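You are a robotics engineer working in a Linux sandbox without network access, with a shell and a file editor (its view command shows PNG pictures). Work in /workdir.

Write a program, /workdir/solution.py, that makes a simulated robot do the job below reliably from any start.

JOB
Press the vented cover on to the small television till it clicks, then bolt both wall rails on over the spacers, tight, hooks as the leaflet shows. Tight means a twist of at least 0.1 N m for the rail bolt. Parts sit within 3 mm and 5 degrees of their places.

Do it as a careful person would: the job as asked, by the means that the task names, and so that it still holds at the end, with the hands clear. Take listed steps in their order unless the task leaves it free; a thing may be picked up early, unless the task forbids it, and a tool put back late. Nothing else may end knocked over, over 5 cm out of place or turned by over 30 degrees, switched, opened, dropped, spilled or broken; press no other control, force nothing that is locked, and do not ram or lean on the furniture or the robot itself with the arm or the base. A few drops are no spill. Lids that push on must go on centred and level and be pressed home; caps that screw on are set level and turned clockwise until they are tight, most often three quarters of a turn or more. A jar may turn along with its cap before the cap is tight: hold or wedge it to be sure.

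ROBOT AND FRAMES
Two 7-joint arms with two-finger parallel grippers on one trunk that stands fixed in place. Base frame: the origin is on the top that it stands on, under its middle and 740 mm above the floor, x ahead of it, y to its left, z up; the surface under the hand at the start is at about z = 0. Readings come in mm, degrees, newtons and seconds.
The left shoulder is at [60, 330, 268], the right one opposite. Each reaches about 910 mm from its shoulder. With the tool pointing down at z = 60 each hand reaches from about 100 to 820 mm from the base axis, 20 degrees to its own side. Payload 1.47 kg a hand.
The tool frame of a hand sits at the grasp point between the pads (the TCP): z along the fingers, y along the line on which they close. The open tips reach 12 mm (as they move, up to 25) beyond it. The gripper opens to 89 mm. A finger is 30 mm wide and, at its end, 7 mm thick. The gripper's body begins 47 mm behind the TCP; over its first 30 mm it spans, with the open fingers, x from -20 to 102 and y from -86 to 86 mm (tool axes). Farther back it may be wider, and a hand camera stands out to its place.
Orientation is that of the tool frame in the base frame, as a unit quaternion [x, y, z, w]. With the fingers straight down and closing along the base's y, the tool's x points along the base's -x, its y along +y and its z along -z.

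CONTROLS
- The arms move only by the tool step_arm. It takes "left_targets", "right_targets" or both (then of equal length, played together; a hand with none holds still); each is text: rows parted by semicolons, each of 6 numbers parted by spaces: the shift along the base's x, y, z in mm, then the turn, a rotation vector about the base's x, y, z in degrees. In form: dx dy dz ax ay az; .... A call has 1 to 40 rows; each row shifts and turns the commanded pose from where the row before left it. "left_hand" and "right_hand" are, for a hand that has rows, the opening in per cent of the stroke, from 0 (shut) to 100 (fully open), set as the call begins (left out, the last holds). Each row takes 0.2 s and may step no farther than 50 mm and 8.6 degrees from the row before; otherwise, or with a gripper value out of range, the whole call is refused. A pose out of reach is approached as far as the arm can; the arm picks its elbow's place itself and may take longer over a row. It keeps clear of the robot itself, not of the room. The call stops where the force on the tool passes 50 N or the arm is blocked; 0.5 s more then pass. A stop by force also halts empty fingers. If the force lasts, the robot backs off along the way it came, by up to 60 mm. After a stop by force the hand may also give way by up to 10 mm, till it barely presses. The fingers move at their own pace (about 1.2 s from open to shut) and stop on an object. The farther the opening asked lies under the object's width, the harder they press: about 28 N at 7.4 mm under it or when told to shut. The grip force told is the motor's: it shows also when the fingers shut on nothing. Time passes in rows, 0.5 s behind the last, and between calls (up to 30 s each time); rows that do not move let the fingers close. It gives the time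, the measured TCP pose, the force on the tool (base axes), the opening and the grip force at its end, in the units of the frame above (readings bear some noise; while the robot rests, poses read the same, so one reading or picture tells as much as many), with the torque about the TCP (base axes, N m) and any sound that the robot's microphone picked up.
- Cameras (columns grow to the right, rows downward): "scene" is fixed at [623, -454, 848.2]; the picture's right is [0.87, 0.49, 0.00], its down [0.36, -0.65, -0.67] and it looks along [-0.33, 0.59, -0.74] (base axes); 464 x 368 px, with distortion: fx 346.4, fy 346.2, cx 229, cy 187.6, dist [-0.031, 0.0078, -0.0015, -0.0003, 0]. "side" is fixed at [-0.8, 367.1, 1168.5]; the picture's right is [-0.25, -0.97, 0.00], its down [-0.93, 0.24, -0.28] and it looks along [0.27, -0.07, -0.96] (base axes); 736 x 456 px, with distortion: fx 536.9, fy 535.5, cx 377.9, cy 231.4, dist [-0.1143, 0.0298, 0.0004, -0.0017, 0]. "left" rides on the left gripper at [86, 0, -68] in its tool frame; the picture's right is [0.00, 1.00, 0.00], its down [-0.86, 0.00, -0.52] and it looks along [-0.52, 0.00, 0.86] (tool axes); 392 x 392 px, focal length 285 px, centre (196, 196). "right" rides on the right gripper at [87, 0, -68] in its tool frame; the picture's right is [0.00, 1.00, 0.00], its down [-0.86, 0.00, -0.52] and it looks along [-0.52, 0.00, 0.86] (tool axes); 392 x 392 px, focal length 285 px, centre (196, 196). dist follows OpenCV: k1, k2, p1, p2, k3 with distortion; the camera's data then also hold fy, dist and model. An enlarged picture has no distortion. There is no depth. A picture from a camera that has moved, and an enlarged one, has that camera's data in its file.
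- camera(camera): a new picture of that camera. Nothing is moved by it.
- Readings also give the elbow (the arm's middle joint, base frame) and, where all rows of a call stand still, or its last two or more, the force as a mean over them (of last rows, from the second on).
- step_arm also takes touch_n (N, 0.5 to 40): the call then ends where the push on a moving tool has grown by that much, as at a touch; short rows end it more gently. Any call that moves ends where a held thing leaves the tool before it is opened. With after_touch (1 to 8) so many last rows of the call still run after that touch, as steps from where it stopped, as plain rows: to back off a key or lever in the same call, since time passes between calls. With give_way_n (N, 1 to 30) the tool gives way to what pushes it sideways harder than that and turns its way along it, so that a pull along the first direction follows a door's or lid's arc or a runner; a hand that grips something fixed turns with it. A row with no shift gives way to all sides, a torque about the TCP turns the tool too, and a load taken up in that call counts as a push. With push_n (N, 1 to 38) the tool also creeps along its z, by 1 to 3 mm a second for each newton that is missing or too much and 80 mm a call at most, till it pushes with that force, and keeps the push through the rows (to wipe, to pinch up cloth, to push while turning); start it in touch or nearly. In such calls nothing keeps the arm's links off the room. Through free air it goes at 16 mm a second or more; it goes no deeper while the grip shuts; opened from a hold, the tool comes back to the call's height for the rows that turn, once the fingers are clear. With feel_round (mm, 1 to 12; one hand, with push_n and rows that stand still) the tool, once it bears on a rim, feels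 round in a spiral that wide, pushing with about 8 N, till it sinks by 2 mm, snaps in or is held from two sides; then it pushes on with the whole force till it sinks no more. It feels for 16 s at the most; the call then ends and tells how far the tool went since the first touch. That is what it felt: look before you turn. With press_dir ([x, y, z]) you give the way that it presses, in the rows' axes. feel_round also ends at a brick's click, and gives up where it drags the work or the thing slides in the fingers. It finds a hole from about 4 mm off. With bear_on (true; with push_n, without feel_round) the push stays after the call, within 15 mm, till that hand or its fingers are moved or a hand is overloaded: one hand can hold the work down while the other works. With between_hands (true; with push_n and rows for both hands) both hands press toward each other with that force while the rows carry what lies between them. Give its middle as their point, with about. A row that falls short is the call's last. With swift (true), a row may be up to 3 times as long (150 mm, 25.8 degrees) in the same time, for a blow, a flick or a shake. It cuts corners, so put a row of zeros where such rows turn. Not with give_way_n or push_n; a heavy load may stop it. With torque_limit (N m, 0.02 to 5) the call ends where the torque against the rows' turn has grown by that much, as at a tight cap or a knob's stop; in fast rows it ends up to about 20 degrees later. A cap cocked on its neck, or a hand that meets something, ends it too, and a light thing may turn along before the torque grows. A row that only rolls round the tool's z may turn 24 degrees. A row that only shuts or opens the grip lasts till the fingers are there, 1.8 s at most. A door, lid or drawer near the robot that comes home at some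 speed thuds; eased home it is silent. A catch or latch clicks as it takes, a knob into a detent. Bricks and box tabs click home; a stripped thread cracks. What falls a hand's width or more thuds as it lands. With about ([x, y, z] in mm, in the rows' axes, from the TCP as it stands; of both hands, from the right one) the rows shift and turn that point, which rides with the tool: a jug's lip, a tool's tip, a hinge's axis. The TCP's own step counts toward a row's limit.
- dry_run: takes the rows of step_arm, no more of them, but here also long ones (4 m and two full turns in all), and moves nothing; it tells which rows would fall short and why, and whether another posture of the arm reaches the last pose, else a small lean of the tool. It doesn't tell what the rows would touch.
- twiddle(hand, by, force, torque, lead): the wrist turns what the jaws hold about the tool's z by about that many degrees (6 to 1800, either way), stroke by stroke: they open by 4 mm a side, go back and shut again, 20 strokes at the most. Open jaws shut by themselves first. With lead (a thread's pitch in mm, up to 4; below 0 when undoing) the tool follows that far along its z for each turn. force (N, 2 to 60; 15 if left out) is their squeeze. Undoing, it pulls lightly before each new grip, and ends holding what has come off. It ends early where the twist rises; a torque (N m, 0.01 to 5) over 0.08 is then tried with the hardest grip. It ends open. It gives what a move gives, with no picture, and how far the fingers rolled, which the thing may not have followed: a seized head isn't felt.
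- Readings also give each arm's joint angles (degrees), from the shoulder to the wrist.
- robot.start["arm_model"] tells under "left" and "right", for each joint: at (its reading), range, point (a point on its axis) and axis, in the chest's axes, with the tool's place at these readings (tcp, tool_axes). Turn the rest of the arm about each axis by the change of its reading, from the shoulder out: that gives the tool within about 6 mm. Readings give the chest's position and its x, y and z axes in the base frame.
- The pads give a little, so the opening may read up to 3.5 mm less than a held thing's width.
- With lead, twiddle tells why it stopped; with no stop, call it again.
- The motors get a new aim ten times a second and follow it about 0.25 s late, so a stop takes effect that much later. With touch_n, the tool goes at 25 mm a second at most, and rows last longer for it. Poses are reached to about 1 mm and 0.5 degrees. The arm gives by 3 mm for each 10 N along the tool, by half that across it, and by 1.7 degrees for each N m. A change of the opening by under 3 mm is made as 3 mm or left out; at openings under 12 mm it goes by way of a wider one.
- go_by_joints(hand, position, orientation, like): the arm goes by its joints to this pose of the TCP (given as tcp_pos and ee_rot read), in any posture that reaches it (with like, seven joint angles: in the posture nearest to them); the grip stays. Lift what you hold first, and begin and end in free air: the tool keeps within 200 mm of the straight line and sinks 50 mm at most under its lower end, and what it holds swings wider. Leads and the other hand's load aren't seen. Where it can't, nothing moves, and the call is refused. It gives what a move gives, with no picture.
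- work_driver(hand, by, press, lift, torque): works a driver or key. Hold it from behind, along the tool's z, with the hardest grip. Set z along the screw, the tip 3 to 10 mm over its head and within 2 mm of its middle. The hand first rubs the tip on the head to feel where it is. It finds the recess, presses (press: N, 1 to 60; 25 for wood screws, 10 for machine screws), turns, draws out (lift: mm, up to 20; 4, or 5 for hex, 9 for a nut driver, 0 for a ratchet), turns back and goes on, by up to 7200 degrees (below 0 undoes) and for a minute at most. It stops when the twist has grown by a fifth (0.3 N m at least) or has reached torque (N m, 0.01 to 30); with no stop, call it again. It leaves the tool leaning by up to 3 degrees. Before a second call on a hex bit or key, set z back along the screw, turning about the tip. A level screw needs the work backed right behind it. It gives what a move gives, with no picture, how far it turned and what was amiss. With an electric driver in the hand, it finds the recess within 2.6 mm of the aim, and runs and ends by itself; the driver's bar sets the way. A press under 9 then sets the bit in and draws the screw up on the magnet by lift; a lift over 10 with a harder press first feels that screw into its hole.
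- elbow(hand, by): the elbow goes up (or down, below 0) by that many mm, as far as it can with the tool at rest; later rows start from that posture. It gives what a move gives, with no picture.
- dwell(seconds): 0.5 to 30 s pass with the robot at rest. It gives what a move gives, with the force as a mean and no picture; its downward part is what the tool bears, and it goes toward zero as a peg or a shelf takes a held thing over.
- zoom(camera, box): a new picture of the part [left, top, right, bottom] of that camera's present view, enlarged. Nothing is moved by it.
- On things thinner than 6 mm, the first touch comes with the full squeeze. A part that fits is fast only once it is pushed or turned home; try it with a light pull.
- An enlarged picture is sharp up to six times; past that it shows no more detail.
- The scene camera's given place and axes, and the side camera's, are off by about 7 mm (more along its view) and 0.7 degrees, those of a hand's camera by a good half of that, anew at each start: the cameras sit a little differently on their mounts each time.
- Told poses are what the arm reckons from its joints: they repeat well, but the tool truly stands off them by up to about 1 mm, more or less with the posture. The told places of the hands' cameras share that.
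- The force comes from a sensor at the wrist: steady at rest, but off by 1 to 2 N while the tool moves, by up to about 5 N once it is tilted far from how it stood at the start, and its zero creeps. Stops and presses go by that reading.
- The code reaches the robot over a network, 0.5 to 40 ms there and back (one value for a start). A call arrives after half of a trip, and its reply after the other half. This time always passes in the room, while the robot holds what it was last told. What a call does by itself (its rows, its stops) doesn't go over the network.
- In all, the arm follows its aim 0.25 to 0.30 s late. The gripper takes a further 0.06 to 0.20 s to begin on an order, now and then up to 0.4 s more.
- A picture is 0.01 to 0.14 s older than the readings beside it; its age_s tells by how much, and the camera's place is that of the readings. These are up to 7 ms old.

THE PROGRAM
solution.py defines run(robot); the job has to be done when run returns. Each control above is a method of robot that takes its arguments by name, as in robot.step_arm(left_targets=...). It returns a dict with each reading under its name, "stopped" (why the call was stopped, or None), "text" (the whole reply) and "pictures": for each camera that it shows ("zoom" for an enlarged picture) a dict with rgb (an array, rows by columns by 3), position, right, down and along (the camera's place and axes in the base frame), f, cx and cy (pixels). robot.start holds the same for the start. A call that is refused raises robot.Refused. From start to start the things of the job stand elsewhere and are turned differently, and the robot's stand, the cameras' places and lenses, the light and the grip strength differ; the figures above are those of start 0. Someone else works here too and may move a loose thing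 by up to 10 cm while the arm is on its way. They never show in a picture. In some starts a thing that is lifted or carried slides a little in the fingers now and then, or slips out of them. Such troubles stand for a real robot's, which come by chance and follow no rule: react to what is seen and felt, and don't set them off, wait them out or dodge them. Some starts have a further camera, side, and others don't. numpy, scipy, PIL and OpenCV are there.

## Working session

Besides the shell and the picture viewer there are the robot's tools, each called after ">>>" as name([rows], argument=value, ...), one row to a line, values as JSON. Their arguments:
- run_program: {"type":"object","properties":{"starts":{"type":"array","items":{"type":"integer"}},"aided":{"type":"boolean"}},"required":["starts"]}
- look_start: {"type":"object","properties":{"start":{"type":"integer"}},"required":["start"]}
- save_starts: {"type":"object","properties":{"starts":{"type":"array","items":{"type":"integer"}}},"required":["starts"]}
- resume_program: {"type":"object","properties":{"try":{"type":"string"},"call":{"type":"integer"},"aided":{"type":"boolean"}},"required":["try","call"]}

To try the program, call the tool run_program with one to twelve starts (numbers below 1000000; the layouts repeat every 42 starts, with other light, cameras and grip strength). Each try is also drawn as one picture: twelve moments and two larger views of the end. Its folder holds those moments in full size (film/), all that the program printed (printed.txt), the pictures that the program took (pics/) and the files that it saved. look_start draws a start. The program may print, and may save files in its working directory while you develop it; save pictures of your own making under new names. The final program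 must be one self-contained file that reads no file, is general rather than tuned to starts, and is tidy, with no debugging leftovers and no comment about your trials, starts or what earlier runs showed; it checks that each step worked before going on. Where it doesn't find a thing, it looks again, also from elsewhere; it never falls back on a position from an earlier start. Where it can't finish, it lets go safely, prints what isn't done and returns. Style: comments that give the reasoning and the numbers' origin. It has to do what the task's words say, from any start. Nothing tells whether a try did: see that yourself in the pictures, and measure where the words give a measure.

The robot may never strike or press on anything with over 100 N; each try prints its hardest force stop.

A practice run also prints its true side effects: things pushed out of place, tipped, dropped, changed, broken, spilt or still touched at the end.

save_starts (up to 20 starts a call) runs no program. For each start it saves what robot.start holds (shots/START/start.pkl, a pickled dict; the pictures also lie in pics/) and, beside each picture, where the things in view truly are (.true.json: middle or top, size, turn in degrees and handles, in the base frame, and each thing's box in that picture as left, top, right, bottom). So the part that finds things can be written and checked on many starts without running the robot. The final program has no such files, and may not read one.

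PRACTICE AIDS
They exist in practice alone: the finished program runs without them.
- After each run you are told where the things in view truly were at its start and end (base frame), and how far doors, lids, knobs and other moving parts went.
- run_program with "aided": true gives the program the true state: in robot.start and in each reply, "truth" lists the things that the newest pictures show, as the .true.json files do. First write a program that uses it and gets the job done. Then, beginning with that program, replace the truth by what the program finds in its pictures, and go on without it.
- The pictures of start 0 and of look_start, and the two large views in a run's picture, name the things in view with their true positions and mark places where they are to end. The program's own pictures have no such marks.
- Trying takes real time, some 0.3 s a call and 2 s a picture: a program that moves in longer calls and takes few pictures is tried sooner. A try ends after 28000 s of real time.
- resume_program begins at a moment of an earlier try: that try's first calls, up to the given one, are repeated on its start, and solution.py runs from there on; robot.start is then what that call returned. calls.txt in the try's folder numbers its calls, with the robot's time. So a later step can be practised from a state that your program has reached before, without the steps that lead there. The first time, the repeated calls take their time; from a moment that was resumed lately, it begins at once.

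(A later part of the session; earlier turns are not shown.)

View /workdir/v/a.png

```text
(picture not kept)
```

```bash
cd /workdir && cat src/p5_scout.py
```

```text
# -------------------------------------------------------------------------------- looking round

NEEDED = {"cover": 1, "spacer": 4, "rail": 2, "bolt": 4, "driver": 1}
# What shows from above at a boss as the work goes on is always a light ring or spot:
# (height, inner radius, outer radius). Of a spacer under a rail only a patch shows in the slot.
MARKS = {"boss": (BOSS_TOP, 2.6, 8.25), "spacer": (69.0, 3.2, 8.0), "rail": (69.0, 0, 5.5),
         "bolt": (80.0, 0, 5.5), "tight": (75.0, 0, 5.5)}


class Scout:
    """Finds the set and the parts, and keeps the picture of the room up to date."""

    def __init__(self, robot):
        self.link, self.room = Link(robot), Room()
        self.arms = [Arm(self.link, side, self.room) for side in ("right", "left")]
        self.arms[0].other, self.arms[1].other = self.arms[::-1]
        self.stages = ["boss"] * 4      # how far the work is at each boss
        self.tops = BOSSES.copy()       # where each spacer was seen on the set
        self.lost_at = None             # where a part was last missed
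        self.failed = []                # (place, arm, tool pose) of grasps that did not work

    def go(self, arm, q):
        arm.other.park()
        arm.travel(q)

    def view(self, arms, target, distance, turns=range(0, 360, 30), pitches=(20, 0)):
        """Point a camera at a place; `turns` count from the line from the arm's base to it."""
        options = []
        for arm in arms:
            turn, pitch = grid(turns, pitches)
            q, costs = arm.postures(*viewpoints(target, distance, bearing(target - arm.base) + turn, pitch))
            costs += abs(pitch - pitches[0]) / 20 + abs(q - arm.q).max(1) / 200 + 2 * arm.parked
            options += [(cost, arm, posture) for cost, posture in zip(costs, q) if np.isfinite(cost)]
        for _, arm, q in sorted(options, key=lambda option: option[0])[:3]:
            with suppress(Trouble):
                self.go(arm, q)
                return arm
        raise Trouble("no camera can be brought there")

    def find_tv(self):
        """Find the set by its circuit board and bosses, from high over the bench."""
        arm = self.arms[0]
        for y in (0, -150, 120, -60):
            with suppress(Trouble):
                self.view([arm], np.array([350.0, y, 0]), 640, (150, 180, 210), (31, 20))
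            board = find_board(arm.picture([0, 0, PICTURE, PICTURE]))
            if board is not None:
                frame = level(*board[:2], BOSS_TOP)
                scores, places = ring_scores(arm.look(frame.p, 230), frame, 110, *MARKS["boss"][1:])
                # The set lies as in the leaflet's view from above, its foot toward the robot.
                square, score = find_square([scores] * 4, places, range(-30, 31))
                if score > 0.4:
                    self.room.tv = square * level(0, 0, -BOSS_TOP)
                    arm.other.parked = False
                    return
        raise Trouble("the television was not found")

    def calibrate(self, arm):
        """Look at the bosses from all round: the camera's true mounting makes the views agree."""
        top, shots = self.room.tv([0, 0, BOSS_TOP]), []
        # Turning the hand shows the mount's shift; changing slant and distance tells it from its tilt.
        for turn, pitch, distance, aside in [
                (330, 25, 250, 60), (280, 0, 190, 0), (240, 20, 280, -80), (180, -12, 200, 0),
                (180, 10, 260, 80), (130, 25, 200, 0), (90, -5, 260, -70), (30, 15, 200, 0)]:
            target = top + spin(UP, bearing(top - arm.base) + turn) @ [0, aside, 0]
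            with suppress(Trouble):
                self.view([arm], target, distance, [turn], (pitch, pitch / 2, 0))
                shots.append(arm.look(top, 190))
        for rough in (True, False):
            sightings = []
            for shot in shots:
                square = self.room.tv * level(0, 0, BOSS_TOP)
                if rough:   # the mount is least sure along the view, which changes the square's size
                    maps = [ring_scores(shot, square.shifted(z * UP), 90, *MARKS["boss"][1:])
                            for z in range(-18, 19, 6)]
                    square, _ = max((find_square([scores] * 4, places, range(-3, 4)) for scores, places in maps),
                                    key=lambda result: result[1])
                for i, boss in enumerate(BOSSES):
                    reach = 3.5 if rough else 1.5
                    pose, agreement = fit(shot, BOSS, square * Pose(boss), [reach, reach, 0, 0, 0, 0], 1.0)
                    if agreement > 0.6:
                        sightings.append((shot, i, shot.project(pose.p)))
            if len(sightings) < 14:     # of 32; fewer cannot be trusted to fix ten unknowns
                raise Trouble(f"the {arm.side} camera does not see the bosses")
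            arm.camera_error, self.room.tv, spread = calibrate(sightings, self.room.tv)
        note("cal", arm.side, len(sightings), round(spread, 2), "err", arm.camera_error.round(3).tolist(), "tv", np.r_[self.room.tv.p, self.room.tv.yaw].round(2).tolist())
        if spread > 1.0:    # more than the error of the arm's told poses
            raise Trouble(f"the {arm.side} camera's views do not agree")

    def mark(self, boss, stage=None):
        """Where the mark at a boss ought to be."""
        return self.room.tv(BOSSES[boss] + MARKS[stage or self.stages[boss]][0] * UP)

    def find_mark(self, arm, boss, stage=None, reach=4.0):
        """Where it is, as this arm's camera sees it from here; None if it is not within reach."""
        stage = stage or self.stages[boss]
        place = self.mark(boss, stage)
        shot = arm.look(place, 26 + 2 * reach)
        if stage == "rail":
            found = (find_slot(shot, Pose(place, self.room.tv.R)) or (None, None))[1]
        else:
            found = find_ring(shot, place, *MARKS[stage][1:], reach)
        note("mark", boss, stage, None if found is None else (found - place)[:2].round(1))
        return found

    def find_tv_again(self):
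        """Measure the set anew after it has been shifted; what is fitted to it has gone along."""
        old = self.room.tv
        for distance, half in ((300, 90), (480, 180)):
            arm = self.view([a for a in self.arms if not a.held], old([0, 0, 70]), distance, pitches=(31, 20))
            shot = arm.panorama()
            maps = [ring_scores(shot, old * level(0, 0, height), half, inner, outer)
                    for height, inner, outer in map(MARKS.get, self.stages)]
            square, _ = find_square([scores for scores, _ in maps], maps[0][1], np.arange(-20, 20, 0.5))
            self.room.tv = level(*square.p[:2], 0, square.yaw)
            seen = [(boss, place) for boss in range(4) if (place := self.find_mark(arm, boss)) is not None]
            note("again", len(seen), (self.room.tv.p - old.p).round(1), round(self.room.tv.yaw - old.yaw, 1))
            if len(seen) >= 3:
                self.room.tv = match(BOSSES[[boss for boss, _ in seen]], np.array([place for _, place in seen]))
                for thing in self.room.things:
                    if thing.fitted:
                        thing.pose = self.room.tv * old.inverse() * thing.pose
                return
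            self.room.tv = old
        raise Trouble("the television was not found again")

    def failures(self, thing):
        return [(arm, tool) for place, arm, tool in self.failed if norm(place - thing.middle()) < 15]

    def loose(self, kind):
        """The things of a kind that are on the bench, those that gave the least trouble first."""
        held = [arm.held for arm in self.arms]
        things = [t for t in self.room.things if t.kind == kind and not t.fitted and t not in held]
        return sorted(things, key=lambda thing: len(self.failures(thing)))

    def scan(self, shot, close_up=False):
        """Bring the list of things up to date with a picture of the bench."""
        view, things = BenchView(shot, self.room), self.room.things
        fixed = [arm.held for arm in self.arms] + [t for t in things if t.fitted]
        things[:] = [t for t in things if t in fixed or t.on_set or not view.is_gone(t)]
        for new in view.things():
            new.certain = close_up
            near = 16 if new.small else 25
            same = [t for t in things if t not in fixed and t.kind != "tool block"
                    and (t.kind == "driver") == (new.kind == "driver")
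                    and norm((t.middle() - new.middle())[:2]) < (near if t.kind == new.kind else 12)]
            if new.kind == "other":
                known = [p for t in things for p in t.prisms()]
                if not known or prism_gaps(new.pose.p, known) > 8:
                    things.append(new)
            elif same:
                old = same[0]
                if old.on_set:
                    continue
                # From afar or aslant a part that stands can seem to lie.
                doubtful = new.toppled and not old.toppled and old.kind != "other"
                votes = new.votes + old.votes * np.sign(old.pose.R[:, 0] @ new.pose.R[:, 0])
                old.votes = abs(votes)
                settled = old.certain and norm((old.middle() - new.middle())[:2]) < 5
                if votes >= 0 and (close_up or not (doubtful or settled)):
                    old.kind, old.pose, old.shape, old.certain = new.kind, new.pose, new.shape, close_up
            else:
                if new.kind in ("driver", "cover", "bolt block"):      # there is but one
                    gone = (new.kind, "tool block") if new.kind == "driver" else (new.kind,)
                    things[:] = [t for t in things if t.kind not in gone or t in fixed]
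                things.append(new)
                if new.kind == "driver":
                    things.append(Thing("tool block", new.pose * level(0, 0, -6)))
        return view

    def has_all(self, *kinds):
        return all(sum(thing.kind == kind for thing in self.room.things) >= NEEDED[kind] for kind in kinds)

    def survey(self, kinds, near=None, looks=14):
        """Look over the bench, each time at what is least seen, till no part of these kinds is missing."""
        tv = self.room.tv
        cells = tv(np.column_stack(grid(range(-360, 360, 24), range(-600, 601, 24), [0.0])))
        standing = self.room.furniture() + self.arms[0].column() + self.arms[1].column()
        cells = cells[self.room.on_bench(cells) & (prism_gaps(cells + UP, standing) > 0)]
        weights = np.ones(len(cells)) if near is None else 0.03 + np.exp(-norm((cells - near)[:, :2]) / 90)
        lookouts = []
        for arm in self.arms:
            x, y, turn, height, pitch = grid(range(160, 560, 120), range(-420, 421, 140),
                                             (90, 180, 270), (400, 540), (31, 12))
            targets = np.c_[x, tv.p[1] + y, 0 * x]
            p, R = viewpoints(targets, height, bearing(targets - arm.base) + turn, pitch)
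            q, costs = arm.postures(p, R, [0])
            for i in np.flatnonzero(costs < 3):
                u, v, depth = arm.camera(Pose(p[i], R[i])).inverse()(cells).T
                u, v = abs(u / depth), v / depth    # the view spans 0.69; the fingers hide its lower corners
                lookouts.append((arm, q[i], costs[i], (u < 0.6) & (abs(v) < 0.6) & ((v < 0.15) | (u < 0.3))))
        for _ in range(looks):
            if self.has_all(*kinds):
                return
            gains = [weights[seen].sum() / (1 + 0.1 * cost + 0.5 * arm.parked + abs(q - arm.q).max() / 1000)
                     for arm, q, cost, seen in lookouts]
            arm, q, _, seen = lookouts.pop(int(np.argmax(gains)))
            with suppress(Trouble):
                self.go(arm, q)
                view = self.scan(arm.panorama())
                bare = view.shot.sample(view.shot.project(cells[None]), view.strange)[0] < 0.5
                weights[seen] *= np.where(bare[seen], 0.15, 0.5)
                note("survey", arm.side, arm.pose.p.round(), {k: len(self.loose(k)) for k in (*NEEDED, "bolt block", "other")})

    def search_set(self, kind, near):
        """Look for a part on the set and its mat, where its colour does not tell it."""
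        place = self.room.tv(np.clip(self.room.tv.inverse()(near), [-110, -200, 35], [110, 200, 35]))
        arm = self.view(self.arms, place, 400, pitches=(31, 25))
        shots = [arm.panorama()]
        for side in (-1, 1):
            with suppress(Trouble):
                shots.append(self.view([arm], place, 330, side * np.arange(60, 180, 30), (0, 10)).panorama())
        known = [thing for thing in self.room.things if thing.kind == kind]
        if len(shots) > 1 and (thing := find_fallen([blanked(shot, known) for shot in shots], kind, place)):
            self.room.things.append(thing)

    def find_lost(self, kind):
        """Look for a missing part, first where it was last had and then everywhere."""
        near = self.room.tv.p if self.lost_at is None else self.lost_at
        self.survey([kind], near, looks=1)
        for place in (near, self.room.tv([0, 120, 0]), self.room.tv([0, -120, 0])):
            if not self.has_all(kind) and kind != "driver" and norm((place - self.room.tv.p)[:2]) < 380:
                with suppress(Trouble):
                    self.search_set(kind, place)
            self.survey([kind], near, looks=5)
```

```bash
cd /workdir && cat src/p4_bench.py
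```

```text
# ----------------------------------------------------------------------- finding loose things

def hulls(shot, thing):
    """The outline of each solid of a thing as this camera sees it: (own corners, pixels)."""
    for solid in thing.solids():
        pixels = shot.project(thing.pose(solid)).astype(np.float32)
        order = cv2.convexHull(pixels, clockwise=True, returnPoints=False)[:, 0]
        yield solid[order], pixels[order]


def stencil(shot, thing):
    mask = np.zeros(shot.rgb.shape[:2], np.uint8)
    for _, pixels in hulls(shot, thing):
        cv2.fillConvexPoly(mask, np.round(np.clip(pixels, -2000, 3000) * 8).astype(np.int32), 1, shift=3)
    return mask > 0


def silhouette(shot, thing, spacing):
    """The outline of a thing against the bench, as a light patch."""
    parts = list(hulls(shot, thing))
    edges = []
    for corners, own in parts:
        for start, end in zip(corners, np.roll(corners, -1, 0)):
            inset = (end - start) / (2 * (count := int(norm(end - start) / spacing) + 1))
            for edge in line(start + inset, end - inset * 0.99, 1, count):
                pixel = shot.project(thing.pose(edge[:3])).tolist()
                if all(other is own or cv2.pointPolygonTest(other, pixel, False) < 0 for _, other in parts):
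                    edges.append(edge)
    return np.array(edges)


def rail_slots(polarity, z):
    return np.concatenate([oblong(x, half, 3.5, z, polarity, half / 4) for x, half in ((-50, 6), (0, 20), (50, 6))])


def cover_holes(polarity):
    return np.concatenate([circle(8.5, boss + 23 * UP, polarity, 24) for boss in BOSSES])


def centroid(mask):
    return np.argwhere(mask).mean(0)[::-1]


def overlap(mask, other):
    return (mask & other).sum() / (mask | other).sum()


def lying(kind, yaw):
    """The pose of a toppled spacer or bolt at the origin, its top end toward `yaw`."""
    tilt, height = {"spacer": (90.0, 8.0), "bolt": (83.5, 3.0)}[kind]   # a bolt rests on head and tip
    return level(0, 0, height, yaw) * nudge([0, 0, 0, 0, tilt, 0])


class BenchView:
    """A picture of the bench, in which parts are told from the wood by their colour.

    Wood has log(red / blue) of about 0.6, in shadow too; black, white and steel parts lie some
    0.4 under that whatever the camera's colour cast. `strange` is 0 on wood and 1 on such parts.
    """

    def __init__(self, shot, room):
        self.shot, self.room = shot, room
        self.logs = np.log(cv2.GaussianBlur(shot.rgb, (0, 0), 1.0) + 6)
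        warmth = self.logs[..., 0] - self.logs[..., 2]
        self.ground = shot.on_plane(np.moveaxis(np.indices(warmth.shape)[::-1], 0, -1), 0)
        bench = room.on_bench(self.ground)
        usual = np.clip(np.percentile(warmth[bench], 85), 0.4, 0.9) if bench.any() else 0.6
        wood = (bench & (abs(warmth - usual) < 0.25)).astype(np.float32)
        # The varnish pales where a lamp is mirrored in it, so compare with the wood close by.
        window = (len(warmth) // 5,) * 2
        nearby = (cv2.blur(warmth * wood, window) + 0.02 * (usual - 0.05)) / (cv2.blur(wood, window) + 0.02)
        self.strange = np.clip((nearby - warmth) / 0.38, 0, 1).astype(np.float32)
        yellow = 2 * self.logs[..., 1] - self.logs[..., 0] - self.logs[..., 2]
        self.yellow = (yellow - np.median(yellow[wood > 0] if wood.any() else 0)) * (self.strange < 0.5)

    def is_gone(self, thing):
        """True where bare wood shows in the place of a thing."""
        if thing.kind not in ("cover", "spacer", "rail", "bolt", "other") or not self.shot.shows(thing.middle(), 12):
            return False
        mask = stencil(self.shot, thing)
        return mask.any() and self.strange[mask].mean() < 0.25

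    def refine(self, thing, reach):
        """Fit a thing's outline, leaving it on the bench; gives the pose and how well it agrees."""
        shot = self.shot.showing(100 + 60 * self.strange)
        frame = level(*thing.middle()[:2])
        own = frame.inverse() * thing.pose
        outline = silhouette(shot, thing, 1.5 if thing.small else 5)
        if thing.kind == "rail":    # wood shows through the slots
            outline = np.r_[outline, rail_slots(-1, 1.5)]
        turn = 12 if thing.toppled else 0 if thing.small else 5
        grain = 1.2 if thing.small else 3
        pose, agreement = fit(shot, moved(outline, own), frame, [reach, reach, 0, 0, 0, turn], grain)
        return pose * own, agreement

    def rectangles(self, image, length, width, least, turns):
        """Places where a rectangle is higher in `image` than a band round it, the best first."""
        cell = 3.0
        middle = self.shot.on_plane([len(image) / 2] * 2, 12)
        half = cell * int(min(520, 0.9 * norm(middle - self.shot.camera.p)) / cell)
        view, places = self.shot.plan(level(*middle), half, cell, image.astype(np.float32))
        known = np.isfinite(view)
        steps = np.arange(-42, 43) * cell
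        best, best_yaw = np.zeros(view.shape), np.zeros(view.shape)
        for yaw in np.arange(0, turns, 3):
            c, s = np.cos(np.radians(yaw)), np.sin(np.radians(yaw))
            out = np.maximum(abs(steps[:, None] * c + steps * s) - length / 2,
                             abs(steps * c - steps[:, None] * s) - width / 2)
            score = (mean_over(np.where(known, view, 0), out < -2)
                     - mean_over(np.where(known, view, 0.5 * least), (out > 3) & (out < 12)))
            best_yaw[score > best], best = yaw, np.maximum(best, score)
        best *= self.room.on_bench(places) & (prism_gaps(places, self.room.furniture()) > 0)
        while best.max() > least:
            at = np.unravel_index(best.argmax(), best.shape)
            yield level(*places[at][:2], 0, best_yaw[at])
            u, v, _ = np.moveaxis(level(*places[at], best_yaw[at]).inverse()(places), -1, 0)
            best[(abs(u) < length) & (abs(v) < width)] = 0

    def lightness(self, pose, place, half):
        """The log brightness over a small level square on a thing; NaN where it is out of sight.

        Wood counts as black, so that the bench beyond a part is not taken for a label or a hook.
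        """
        view, _ = self.shot.plan(pose * Pose(place), half, 1.0, self.logs[..., 1] * (self.strange > 0.35))
        return view + (np.nan if self.shot.is_behind_finger(pose(place)) else 0)

    def covers(self):
        """The cover; of its four possible turns the right one has the white bar code at x = -63."""
        for pose in self.rectangles(self.strange, 165, 165, 0.55, 90):
            turns = [pose * level(0, 0, 0, yaw) for yaw in (0, 90, 180, 270)]
            # A sheen makes a whole patch light, a label only its lightest part.
            patches = [self.lightness(turn, [-56, 0, 23], 15) for turn in turns]
            labels = np.percentile(patches, 96, axis=(1, 2)) - 0.4 * np.percentile(patches, 60, axis=(1, 2))
            if np.isfinite(labels).all() and labels.max() > np.sort(labels)[-2] + 0.15:
                pose, agreement = self.refine(Thing("cover", turns[labels.argmax()]), 14)
                if agreement > 0.55:
                    yield Thing("cover", pose)

    def hook(self, pose):
        """1 where a rail's steel hook shows at the end of its x, -1 where it is missing, else 0.

        A glint on the black floor can be as light, but has no sharp edge; a light thing beyond
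        the rail's end has one, but is wider.
        """
        view = self.lightness(pose, [90, 0, 26], 24)
        along, across = view[:, 16:33].mean(1), view[20:29].mean(0)
        top, edge = along[20:29].mean(), (along[13:22] - along[8:17]).max()
        floor = np.fmin(*(self.lightness(pose, [x, 0, 2], 5).mean() for x in (-32, 32)))
        return int(top > floor + 0.5 and edge > 0.4 and top > across[[2, -3]].max() + 0.3) - int(top < floor + 0.25)

    def rails(self):
        for pose in self.rectangles(self.strange, 200, 36, 0.55, 180):
            fits = [self.refine(Thing("rail", pose * level(0, 0, 0, yaw)), 21) for yaw in (0, 180)]
            votes = self.hook(fits[0][0]) - self.hook(fits[1][0])
            pose, agreement = fits[votes < 0]
            if votes and agreement > 0.7:
                yield Thing("rail", pose, votes=abs(votes))

    def bolt_blocks(self):
        """The bolts' wooden block: yellower than the bench, with four dark holes 34 mm apart."""
        def holes(radius):
            return np.array([circle(radius, [x, 0, 18], -1, 16) for x in (-51, -17, 17, 51)])

        for pose in self.rectangles(self.yellow, 136, 32, 0.03, 180):
            pose, _ = fit(self.shot, holes(3).reshape(-1, 7), pose, [10, 9, 0, 0, 0, 4], 1.5)
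            pit, rim = (self.shot.sample(self.shot.project(pose(holes(radius)[..., :3])), self.logs[..., 0])
                        for radius in (0.5, 6))
            if (rim.min(1) > pit.mean(1) + 0.25).all():
                yield Thing("bolt block", pose)

    def drivers(self):
        """The electric driver, by the white cross on its blue top, and the block it stands in."""
        blueness = np.minimum(self.logs[..., 2] - self.logs[..., 0], (self.logs[..., 2] - self.logs[..., 1]) / 0.6)
        for least in (0.55, 0.35, 0.2):     # a lamp mirrored in the top pales it
            blue = blueness > least
            marks, _ = ndimage.label(ndimage.binary_fill_holes(blue) & ~blue)
            for mark in np.flatnonzero(np.bincount(marks.ravel())[1:] > 20) + 1:
                points = self.shot.on_plane(np.argwhere(marks == mark)[:, ::-1], DRIVER_TOP)
                middle = points.mean(0)
                arms = (points - middle) @ [1, 1j, 0]
                fourfold = (arms**4).sum() / (abs(arms) ** 4).sum()
                ring = self.shot.project(middle + circle(14, 0, 0)[None, :, :3])
                # Black things look blue in a cold light, and their grain has all sorts of shapes,
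                # so the cross has also to be lighter than its ring by more than any grain.
                red = self.shot.rgb[..., 0]
                if (4 < abs(arms).max() < 11 and abs(fourfold) > 0.3 and self.room.on_bench(middle)
                        and self.shot.sample(ring, blue.astype(np.float32)).mean() > 0.95
                        and red[marks == mark].mean() > 1.2 * self.shot.sample(ring, red).mean() + 15):
                    # The block's long side faces the one who works here.
                    yaw = wrap(np.degrees(np.angle(fourfold)) / 4, 90) + 90
                    return [Thing("driver", level(*middle[:2], DRIVER_TOP - 220, yaw))]
        return []

    def patches(self, strange):
        """The patches of a mask that lie on the open bench: (mask, middle, area in square mm)."""
        labels, _ = ndimage.label(strange)
        rim = np.r_[labels[0], labels[-1], labels[:, 0], labels[:, -1]]
        for label in np.setdiff1d(np.flatnonzero(np.bincount(labels.ravel()) > 25), np.r_[0, rim]):
            mask = ndimage.binary_fill_holes(labels == label)
            middle = self.shot.on_plane(centroid(mask), 12)
            if self.room.on_bench(middle, 5) and prism_gaps(middle, self.room.furniture()) > 0:
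                yield mask, middle, mask.sum() * self.shot.pixel_size(middle) ** 2

    def bore(self, thing):
        """From -1 to 1: how clearly a spacer's dark bore shows where it should; 0 if seen edge-on."""
        eye = thing.pose.inverse()(self.shot.camera.p) - 7 * UP
        if thing.kind != "spacer" or abs(eye[2]) < 0.3 * norm(eye):
            return 0.0
        rings = thing.pose([circle(radius, 14 * UP * (eye[2] > 0), 0)[:, :3] for radius in (1.5, 5.6)])
        hole, face = self.shot.sample(self.shot.project(rings), self.logs[..., 1]).mean(1)
        return np.clip(np.nan_to_num((face - hole) / 0.1 - 1), -1, 1)

    def identify(self, mask, hidden=None):
        """The spacer or bolt whose silhouette covers a patch best, and how well.

        What is partly `hidden` is taken to stand: too little of it shows to tell otherwise.
        """
        guesses = [Thing(kind, level(0, 0)) for kind in ("spacer", "bolt")]
        if hidden is None:
            hidden = np.False_
            guesses += [Thing("spacer", lying("spacer", yaw)) for yaw in range(0, 180, 10)]
            guesses += [Thing("bolt", lying("bolt", yaw)) for yaw in range(0, 360, 10)]
        aim, scores = centroid(mask), []
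        for guess in guesses:
            z = guess.middle()[2]
            place = self.shot.on_plane(aim, z)
            guess.pose = guess.pose.shifted(place - guess.middle())
            guess.pose = guess.pose.shifted(place - self.shot.on_plane(centroid(stencil(self.shot, guess)), z))
            # Things stand until they are upset, and a spacer's outline is much alike either way.
            scores.append(overlap(stencil(self.shot, guess) & ~hidden, mask)
                          + 0.03 * (not guess.toppled) + 0.05 * self.bore(guess))
        return guesses[np.argmax(scores)], max(scores)

    def huddled(self):
        """Spacers and bolts that touch something large, which is what a 40 mm disc fits into."""
        strange, size = self.strange > 0.5, self.shot.pixel_size(self.ground)
        core = ndimage.distance_transform_edt(strange) * size > 20
        large = core.any() & (ndimage.distance_transform_edt(~core) * size < 20.5)
        for thing in self.room.things:
            if thing.kind in ("rail", "cover"):
                large |= ndimage.binary_dilation(stencil(self.shot, thing), iterations=2)
        beside = ndimage.binary_dilation(large, iterations=3)
        for mask, middle, area in self.patches(ndimage.binary_opening(strange & ~large, iterations=2)):
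            if 60 < area < 520 and beside[mask].any() and not self.shot.is_behind_finger(middle):
                thing, _ = self.identify(mask, large)
                thing.pose, agreement = self.refine(thing, 5)
                # The corner of a box passes one of these two tests at most.
                if agreement > 0.62 and overlap(stencil(self.shot, thing) & ~large, mask) > 0.78:
                    yield thing

    def things(self):
        """All that is recognised here; what else lies clear of the rest is an obstacle."""
        found = [*self.covers(), *self.rails(), *self.bolt_blocks(), *self.drivers()]
        taken = np.zeros(self.strange.shape, bool)
        for thing in found + [t for t in self.room.things if t.kind in ("driver", "tool block")]:
            taken |= stencil(self.shot, thing)
        for mask, _, area in self.patches(self.strange > 0.5):
            if taken[mask].mean() > 0.2 or area < 60:
                continue
            thing, score = self.identify(mask) if area < 520 else (None, 0)
            if score < 0.72:
                points = self.shot.on_plane(np.argwhere(mask)[:, ::-1], 12)[:, :2]
                (x, y), (length, width), yaw = cv2.minAreaRect(points.astype(np.float32))
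                if max(length, width) > 260 or min(length, width) > 60:
                    continue
                thing = Thing("other", level(x, y, 0, yaw), [(0, 0, length / 2, width / 2, 0, 0, 32)])
            found.append(thing)
        return found + [thing for thing in self.huddled() if not taken[stencil(self.shot, thing)].all()]


def edges_on_set(shot, thing):
    """The outline by which a part shows against the set's dark grey back."""
    eye = thing.pose.inverse()(shot.camera.p)
    if thing.kind == "cover":       # its holes, its label and its rim
        return np.r_[pierced(cover_holes(-1), eye, 2), oblong(-54.5, 16, 28, 23, 1, 2), oblong(0, 80, 85, 23, 0, 6)]
    outline = silhouette(shot, thing, 5 if thing.kind == "rail" else 1.5)
    if thing.kind == "rail":        # black, but at some angles it shines
        outline[:, 6] = 0
        return np.r_[outline, pierced(rail_slots(0, 2), eye, 2), oblong(90, 10, 15, 26, 1, 1.5)]
    if thing.kind == "spacer" and abs(eye[2]) > 0.5 * norm(eye):
        return np.r_[outline, circle(3.2, 14 * UP * (eye[2] > 0), -1, 16)]
    return outline


def refine_on_set(shots, thing, spans, grain, axis=UP):
    """Fit a part to such edges, turning it about its middle; the z of `spans` lies along `axis`."""
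    heading = spin(UP, bearing(thing.pose.R[:, 1]) - 90)
    frame = Pose(thing.middle(), Rotation.align_vectors([axis], [UP])[0].as_matrix() @ heading)
    own = frame.inverse() * thing.pose
    # A round part has no roll to tell, and one that stands no turn at all.
    leans = thing.pose.tilt > 1
    free = [1, 1, 1, 0, leans, leans] if thing.small else 1
    views = [(shot, moved(edges_on_set(shot, thing), own)) for shot in shots]
    pose, agreement = fit_views(views, frame, np.multiply(spans, free), grain)
    return replace(thing, pose=pose * own), agreement


def blanked(shot, things):
    """The picture without these things."""
    rgb = shot.rgb.copy()
    for thing in things:
        rgb[ndimage.binary_dilation(stencil(shot, thing), iterations=2)] = np.nan
    return replace(shot, rgb=rgb)


def find_fallen(shots, kind, place):
    """A part within 120 mm of a place, at any height and slant, or None.

    The first picture is from straight above, where height and slant make little difference, and
    gives the place and turn. The others then give the rest.
    """
    # A small part may stand, lean or lie. A large one looks larger on the cover than on the set's back.
    small = kind in ("spacer", "bolt")
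    poses = [nudge([0, 0, 0, 0, tilt, 0]) for tilt in (0, 45, 90)] if small else [Pose(z * UP) for z in (0, 35)]
    starts = [Thing(kind, pose.shifted(place), on_set=True) for pose in poses]
    grain, tried = 1.6 if small else 5.0, []
    for _ in range(3):
        above, matches = blanked(shots[0], tried), []
        for thing in starts:
            thing, _ = refine_on_set([above], thing, [120, 120, 0, 0, 0, 180], grain)
            tried.append(thing)
            for _ in range(2):
                thing, _ = refine_on_set(shots, thing, [0, 0, 45, 30, 30, 0], grain, above.camera.p - thing.middle())
                thing, _ = refine_on_set(shots, thing, [2 * grain, 2 * grain, 2 * grain, 5, 5, 5], grain)
            matches.append(refine_on_set(shots, thing, [1, 1, 1, 2, 2, 2], grain / 2))
            note("fallen", kind, round(matches[-1][1], 2), matches[-1][0].middle().round(1), round(bearing(matches[-1][0].pose.R[:, 1])), round(matches[-1][0].pose.tilt))
        thing, agreement = max(matches, key=lambda match: match[1])
        if agreement > (0.78 if kind == "bolt" else 0.7):   # any light strip is two thirds of a bolt
            return thing
    return None
```

```bash
cd /workdir && sed -n '/^class Room/,$p' src/p1_geom.py; cat src/p2_arm.py | head -420
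```

```text
# ----------------------------------------------------------------------------------- the things

# Each kind as solids (x, y, half length, half width, rounding, bottom, top) in its own frame, whose
# origin is the middle of its underside. x runs from the cover's label to its vents, along a rail
# to its hook and along the blocks. The driver's origin is its tip.
SHAPES = {
    "cover": [(0, 0, 80, 85, 0, 0, 23), (5, 0, 35, 18, 0, 23, 39)],
    "spacer": [(0, 0, 0, 0, 8, 0, 14)],
    "rail": [(0, 0, 100, 16.9, 0, 0, 2), (0, -16, 99.9, 1, 0, 0.1, 12), (0, 16, 99.9, 1, 0, 0.1, 12),
             (90, 0, 10, 15, 0, 24, 26), (99, 0, 0.9, 14.9, 0, 1, 25)],
    "bolt": [(0, 0, 0, 0, 3, 0, 22), (0, 0, 0, 0, 5.5, 22, 26)],
    "driver": [(0, 0, 21, 21, 0, 90, 220), (0, 0, 8, 34, 0, 95, 110), (0, 0, 0, 0, 4, 0, 90)],
    "tool block": [(0, 0, 53, 35, 0, 0, 70)],
    "bolt block": [(0, 0, 68, 16, 0, 0, 18)],
}
BOSS_TOP = 55.0         # the set's four threaded bosses stand in the usual 100 mm square
BOSSES = np.array([[-50, -50, 0], [50, -50, 0], [-50, 50, 0], [50, 50, 0]], float)
DRIVER_TOP = 226.0      # as it stands in its block, its tip 6 mm over the bench
TRANSIT_GAP = 20.0      # on the way: the arm's model is good to 6 mm, a part's place to about 10
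STILL = np.zeros(6)


@dataclass(eq=False)
class Thing:
    """A part, a tool or an obstacle, where it was last seen or left."""

    kind: str
    pose: Pose
    shape: list = None
    fitted: bool = False
    certain: bool = False                           # told by a close-up, which outranks wide views
    on_set: bool = False                            # fallen on to the set or its mat
    votes: int = 0                                  # signs seen that a rail's hook is at this end

    def __post_init__(self):
        self.shape = self.shape or SHAPES[self.kind]

    @property
    def small(self):
        return self.kind in ("spacer", "bolt")

    @property
    def toppled(self):
        return self.pose.tilt > 45

    def solids(self, count=24):
        """The corners of each of its convex solids, in its own frame."""
        a = (np.arange(count) + 0.5) * 2 * np.pi / count
        round_ = np.c_[np.cos(a), np.sin(a)]
        return [np.unique([(*p, z) for p in np.sign(round_) * (length, width) + rounding * round_ + (x, y)
                           for z in (bottom, top)], axis=0)
                for x, y, length, width, rounding, bottom, top in self.shape]

    def points(self):
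        """Its corners and the points half way between them, close enough to test for a collision."""
        return np.concatenate([np.unique((s[:, None] + s).reshape(-1, 3) / 2, axis=0) for s in self.solids(4)])

    def middle(self):
        return self.pose([0, 0, max(solid[-1] for solid in self.shape) / 2])

    def prisms(self):
        if self.pose.tilt > 5:
            corners = self.pose(np.concatenate(self.solids()))
            return [prism(self.middle(), 0, 0, 0, corners[:, 2].max(), norm((corners - self.middle())[:, :2]).max())]
        return [prism(self.pose([x, y, 0]), self.pose.yaw, length, width, self.pose.p[2] + top, rounding)
                for x, y, length, width, rounding, _, top in self.shape]


class Room:
    """What the arms have to keep clear of."""

    def __init__(self):
        self.tv = None      # on the table under the middle of the bosses, x toward the set's top
        self.things = []
        self.surveyed = False
        # The mast between the arms leans back from a clamp at the origin and carries a camera.
        self.mast = np.array([(-0.25 * (z - 120), 0, z, 25) for z in range(120, 760, 40)]
                             + [(-150, 0, 800, 110)])

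    def furniture(self):
        prisms = [prism((0, 0), 0, 0, 0, 50, 57), prism((0, 0), 0, 0, 0, 130, 40)]     # the clamp
        if self.tv is None:     # the driver or the leaflet could be anywhere ahead
            return prisms + [prism((600, 0), 0, 200, 900, 270)]
        # (x, y, half depth, half width, top) from the set: its mat, its rim, back and bay, the
        # leaflet leaning back in four steps, the wall behind the bench and the shelf to its left.
        boxes = [(10, 0, 150, 240, 7), (7, 0, 136, 217, 22), (9, 0, 120, 202, 34), (0, 0, 84, 88, BOSS_TOP)]
        boxes += [(210 + 48 * i, 0, 26, 215, 67 * (i + 1)) for i in range(4)]
        boxes += [(500, 0, 100, 2000, 2000), (-400, 940, 410, 250, 2000)]
        return prisms + [prism(self.tv([x, y, 0]), self.tv.yaw, a, b, top) for x, y, a, b, top in boxes]

    def on_bench(self, points, margin=0.0):
        """Which of these points are over the bench top, which is 1210 mm wide, the set midway."""
        x, y, _ = np.moveaxis(self.tv.inverse()(points), -1, 0)
        return (abs(y) < 605 - margin) & (x < 360 - margin) & (points[..., 0] > -40 + margin)

    def prisms(self, ignore=()):
        prisms = self.furniture() + [p for t in self.things if t not in ignore for p in t.prisms()]
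        if self.tv and not self.surveyed:   # the driver could stand anywhere beside the set
            prisms += [prism(self.tv([200, side * 450, 0]), self.tv.yaw, 160, 180, 230) for side in (-1, 1)]
        return prisms


# ------------------------------------------------------------------------------------- the arms

class Link:
    """Passes calls to the robot and keeps its newest readings."""

    def __init__(self, robot):
        self.robot = robot
        self.readings = dict(robot.start)

    def __call__(self, control, **arguments):
        try:
            reply = getattr(self.robot, control)(**arguments)
        except self.robot.Refused as refusal:
            raise Trouble(f"{control} was refused: {refusal}") from refusal
        self.readings.update(reply)
        return reply


class Arm:
    """One arm with its hand and camera: what it may touch, its moves and its pictures."""

    def __init__(self, link, side, room):
        self.link, self.side, self.room = link, side, room
        self.chain = Chain(link.robot.start, side)
        self.base = self.chain.shoulder * [1, 1, 0]
        self.other = None
        self.aim = self.pose            # the commanded pose, from which rows count
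        self.camera_error = np.zeros(6)
        self.held = None                # the thing in the fingers
        self.grip = None                # and its pose in the tool frame
        self.width = None               # the opening with which it was taken
        self.home = None                # and where it was taken from
        self.parked = False

    def read(self, name):
        return np.array(self.link.readings[f"{self.side}_{name}"], float)

    @property
    def pose(self):
        return Pose(self.read("tcp_pos"), Rotation.from_quat(self.read("ee_rot")).as_matrix())

    @property
    def q(self):
        return self.read("joint angles")

    @property
    def opening(self):
        return float(self.read("opening"))

    @property
    def load(self):
        """Where the held thing is."""
        return self.pose * self.grip

    def fingertips(self):
        """The height of the fingers' lowest point."""
        fingers = hand_balls(self.opening)[:32]
        return (self.pose(fingers[:, :3])[:, 2] - fingers[:, 3]).min()

    # Clearance and routes

    def column(self):
        """The post that carries the shoulder, and its flange on the bench."""
        return [prism(self.base, 0, 0, 0, 14, 64), prism(self.base, 0, 0, 0, 230, 47)]

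    def body(self):
        """The whole arm as balls, where it is now."""
        centres, radii = self.chain.balls(self.q, hand_balls(self.opening)[32:])
        return np.c_[centres[0], radii + 25]

    def gaps(self, q, opening=None, ignore=(), snug=False, with_other=True):
        """For each posture the least gap between arm, hand or load and anything else.

        With `snug` the hand is at work: its load may touch, and the fingers' gaps count sixfold.
        """
        hand = hand_balls(self.opening if opening is None else opening)
        if self.held and not snug:
            corners = self.grip(self.held.points())
            hand = np.r_[hand, np.c_[corners, np.zeros(len(corners))]]
        centres, radii = self.chain.balls(q, hand)
        prisms = self.room.prisms([self.held, *ignore]) + self.other.column()
        gap = prism_gaps(centres, prisms)
        # The robot refuses ways that come near the other shoulder and the arm folded over it.
        far = np.r_[self.room.mast, [(*(self.other.chain.shoulder + z * UP), 170) for z in (0, 120, 240)]]
        far = np.r_[far, self.other.body()] if with_other else far
        gap[:, 32:] = np.minimum(gap[:, 32:], ball_gaps(centres[:, 32:], far))
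        gap[:, 32:] = np.minimum(gap[:, 32:], centres[:, 32:, 2])
        own = np.minimum(prism_gaps(centres[:, :-6], self.column()),
                         norm(centres[:, :-6] - self.chain.shoulder) - 85)
        own[:, 32:] -= 14       # the robot keeps its camera some 20 mm off its own body
        # Its fingers it keeps 78 mm off the column's axis, which begins 55 mm over the bench.
        axis = self.base + np.clip(centres[:, :32, 2:], 55, 268) * UP
        own[:, :32] = np.minimum(own[:, :32], norm(centres[:, :32] - axis) - 78)
        gap[:, :-6] = np.minimum(gap[:, :-6], own)
        gap -= radii
        gap[:, :32] *= 6 if snug else 1
        return gap.min(1)

    def postures(self, p, R, swivels=(0, -50, 50), least_gap=6.0, **clearance):
        """The best posture for each pose and its cost, which is infinite where there is none."""
        best, costs = np.zeros((len(p), 7)), np.full(len(p), np.inf)
        for swivel in swivels:
            pending = np.flatnonzero(costs > 1.0)
            if not len(pending):
                break
            q, reached = self.chain.postures(p[pending], R[pending], swivel)
            pending, q = pending[reached], q[reached]
            if len(pending):
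                gap = self.gaps(q, with_other=False, **clearance)
                cost = np.where(gap > least_gap, self.chain.strain(q) + np.maximum(0, 30 - gap) / 10, np.inf)
                better = cost < costs[pending]
                best[pending[better]], costs[pending[better]] = q[better], cost[better]
        return best, costs

    def is_free(self, start, end, need):
        steps = int(abs(end - start).max() / 2.5) + 2       # some 20 mm apart at the hand
        return self.gaps(np.linspace(start, end, steps)).min() >= need

    def waypoints(self, ends):
        """Postures by which to get round things: over and beside both ends, and high up between them."""
        tcp, axes, _, _ = self.chain.forward(ends)
        end, rise, turn, aside = grid([0, 1], [50, 120, 220], range(0, 360, 60), [0, 70])
        shifts = spin(UP, bearing(tcp[end] - self.base) + turn)[..., 0] * aside[:, None] + rise[:, None] * UP
        near, reached = self.chain.solve(tcp[end] + shifts, axes[end], ends[end])
        share, j2, j4 = grid(np.linspace(0, 1, 4), [-45, -20, 5], [100, 125, 145])
        between = ends[0] + share[:, None] * (ends[1] - ends[0])
        between[:, 1:6] = np.c_[j2, 0 * j2, j4, 0 * j2, 180 - j4 - j2]   # fingers down
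        return np.unique(np.r_[near[reached], between], axis=0)

    def route(self, goal, gap):
        """Postures that lead to `goal` and keep `gap` mm from everything, or None."""
        ends = np.array([self.q, goal])
        needs = np.minimum(gap, self.gaps(ends) - 2)
        if self.is_free(*ends, needs.min()):
            return [goal]
        nodes = self.waypoints(ends)
        nodes = np.r_[ends, nodes[self.gaps(nodes) > gap]]
        needs = np.r_[needs, np.full(len(nodes) - 2, gap)]
        lengths = norm((nodes[:, None] - nodes) * [1, 1.5, 1, 1, 0.6, 0.6, 0.2]) + 20
        lengths[0, 1] = lengths[1, 0] = np.inf
        free = set()
        for _ in range(300):    # only the legs of the shortest way are tested; a blocked one is struck out
            distance, before = dijkstra(lengths, indices=1, return_predecessors=True)
            if np.isinf(distance[0]):
                break
            path = [0]
            while path[-1] != 1:
                path.append(before[path[-1]])
            for a, b in zip(path, path[1:]):
                if (a, b) not in free and not self.is_free(nodes[a], nodes[b], min(needs[[a, b]])):
                    lengths[a, b] = lengths[b, a] = np.inf
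                    break
                free.add((a, b))
            else:
                return list(nodes[path[1:]])
        return None

    # Moves

    def travel(self, goal):
        """Go to a posture through free air, in pieces short enough to stay on the checked line."""
        self.parked = False
        route = self.route(goal, TRANSIT_GAP) or self.route(goal, 8)    # the last resort of a hemmed-in arm
        if not route:
            raise Trouble(f"the {self.side} arm has no free way")
        for waypoint in route:
            pieces = int(abs(waypoint - self.q)[:6].max() / 60) + 1
            for q in np.linspace(self.q, waypoint, pieces + 1)[1:]:
                self.swing(q)

    def swing(self, q, halvings=3):
        """Go to a posture along the straight line in joint space.

        Close to its own body the robot may refuse a way that it will go in shorter pieces, or
        else by rows, which over an eighth of the way hardly leave that line.
        """
        pose = self.chain.pose(q)
        try:
            reply = self.link("go_by_joints", hand=self.side, position=pose.p.tolist(), like=q.tolist(),
                              orientation=Rotation.from_matrix(pose.R).as_quat().tolist())
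            self.aim = self.pose if reply["stopped"] else pose
        except Trouble:
            note("refused", halvings, self.q, q.round(1))
            if halvings:
                self.swing((self.q + q) / 2, halvings - 1)
                return self.swing(q, halvings - 1)
            if not self.can_move(pose):
                raise
            reply = self.move(pose)
        if reply["stopped"]:
            raise Trouble(f"the {self.side} arm was stopped: {reply['stopped']}")

    def targets(self, rows):
        return {f"{self.side}_targets": ";".join(" ".join(f"{v:.3f}" for v in row) for row in rows)}

    def step(self, rows, opening=None, **options):
        """Play rows of step_arm and keep track of the commanded pose."""
        self.parked = False
        if opening is not None:
            options[f"{self.side}_hand"] = float(np.clip(100 * opening / STROKE, 0, 100))
        reply = self.link("step_arm", **self.targets(rows), **options)
        total = np.sum(rows, 0)
        self.aim = Pose(self.aim.p + total[:3], nudge(total).R @ self.aim.R)
        if reply["stopped"] or "push_n" in options or "out of reach" in reply["text"]:
            self.aim = self.pose
        return reply

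    def rows_to(self, target, stride):
        """Equal rows to a pose, within step_arm's limits of 40 rows and 8.6 degrees a row."""
        whole = np.r_[target.p - self.aim.p, turn_between(self.aim.R, target.R)]
        count = int(min(38, max(norm(whole[:3]) / stride, norm(whole[3:]) / 8) + 1))
        return [whole / count] * count

    def can_move(self, target):
        return "would fall short" not in self.link("dry_run", **self.targets(self.rows_to(target, 15)))["text"]

    def move(self, target, stride=35.0, **options):
        """Go straight to a pose, by `stride` mm a row at most, and come to rest there."""
        return self.step(self.rows_to(target, stride) + [STILL], **options)

    def settle(self, target, within=0.4):
        """Go to a pose and trim what friction in the joints leaves, which is up to 0.7 mm."""
        self.move(target)
        for gain in (0.8, 0.6, 0.4, 0.4):
            miss = target.p - self.pose.p
            if norm(miss[:2]) < within and abs(miss[2]) < 1.5:
                return
            self.move(self.aim.shifted(gain * miss))
        if norm(target.p - self.pose.p) > 2:
            raise Trouble(f"the {self.side} hand does not get to its place")

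    def rise(self, height, **options):
        return self.move(self.aim.shifted(height * UP), **options)

    def press(self, force, **options):
        return self.step([STILL] * 4, push_n=force, press_dir=[0, 0, -1], **options)

    def set_opening(self, opening):
        return self.step([STILL], opening)

    def put_down(self):
        """Lower whatever is in the fingers straight down till it touches, and let go of it there."""
        self.rise(2 - self.fingertips(), stride=2, touch_n=3)
        self.held = None
        self.set_opening(self.opening + 8)
        self.rise(40, stride=10)
        self.aim = self.pose

    def park(self):
        """Fold the arm up high, turned as far from the middle of the bench as the shelf allows."""
        if self.parked:
            return
        turns = np.array([75.0, 50, 25, 0]) * np.sign(self.base[1])
        if self.room.tv is None and self.side == "left":
            turns = turns[-1:]      # the shelf's place is not known yet
        q, costs = self.postures(self.base + spin(UP, turns) @ [250, 0, 450], down(turns + 180), [0])
        self.travel(q[np.argmin(costs - abs(turns) / 100)])
        self.parked = True

    # Pictures

    def camera(self, tool=None):
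        """The camera's pose (x right, y down, z along its view) for a tool pose."""
        return (tool or self.pose) * Pose(CAMERA_PLACE, CAMERA_AXES) * nudge(self.camera_error)

    def picture(self, box):
        data = self.link("zoom", camera=self.side, box=[int(v) for v in box])["pictures"]["zoom"]
        # The picture's axes are told to more digits than the tool's quaternion.
        u, _, vt = np.linalg.svd(np.array([data["right"], data["down"], data["along"]]).T @ CAMERA_AXES.T)
        tool = Pose(self.read("tcp_pos"), u @ vt)
        centre = np.array([data["cx"], data["cy"]]) - 0.5       # told for pixel corners
        return Shot(data["rgb"].astype(np.float32), data["f"], centre, tool, self.camera(tool), self.opening)

    def look(self, target, width):
        """An enlarged picture of about `width` mm round a point."""
        x, y, depth = self.camera().inverse()(target)
        half = int(np.clip(FOCAL * width / depth / 2, 33, PICTURE / 2))     # sharp up to six times
        corner = np.clip(np.round(FOCAL * np.array([x, y]) / depth + PICTURE / 2 - half), 0, PICTURE - 2 * half)
        return self.picture([*corner, *(corner + 2 * half)])

    def panorama(self):
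        """The whole view at twice the resolution, put together from its quarters."""
        if not self.held and self.opening < 80:
            self.set_opening(STROKE)
        half = PICTURE // 2
        shots = [self.picture([x, y, x + half, y + half]) for y in (0, half) for x in (0, half)]
        # Each quarter has an exposure of its own, so match them along their seams.
        a, b, c, d = (shot.rgb for shot in shots)
        upper = np.hstack([a, b * a[:, -2:].sum() / b[:, :2].sum()])
        lower = np.hstack([c, d * c[:, -2:].sum() / d[:, :2].sum()])
        return replace(shots[0], rgb=np.vstack([upper, lower * upper[-2:].sum() / lower[:2].sum()]))


def viewpoints(target, distance, yaw, pitch):
    """Tool places and axes from which the camera looks at a point."""
    R = down(yaw, pitch)
    return target - R @ CAMERA_PLACE - (R @ CAMERA_AXES[:, 2]) * np.asarray(distance)[..., None], R
```

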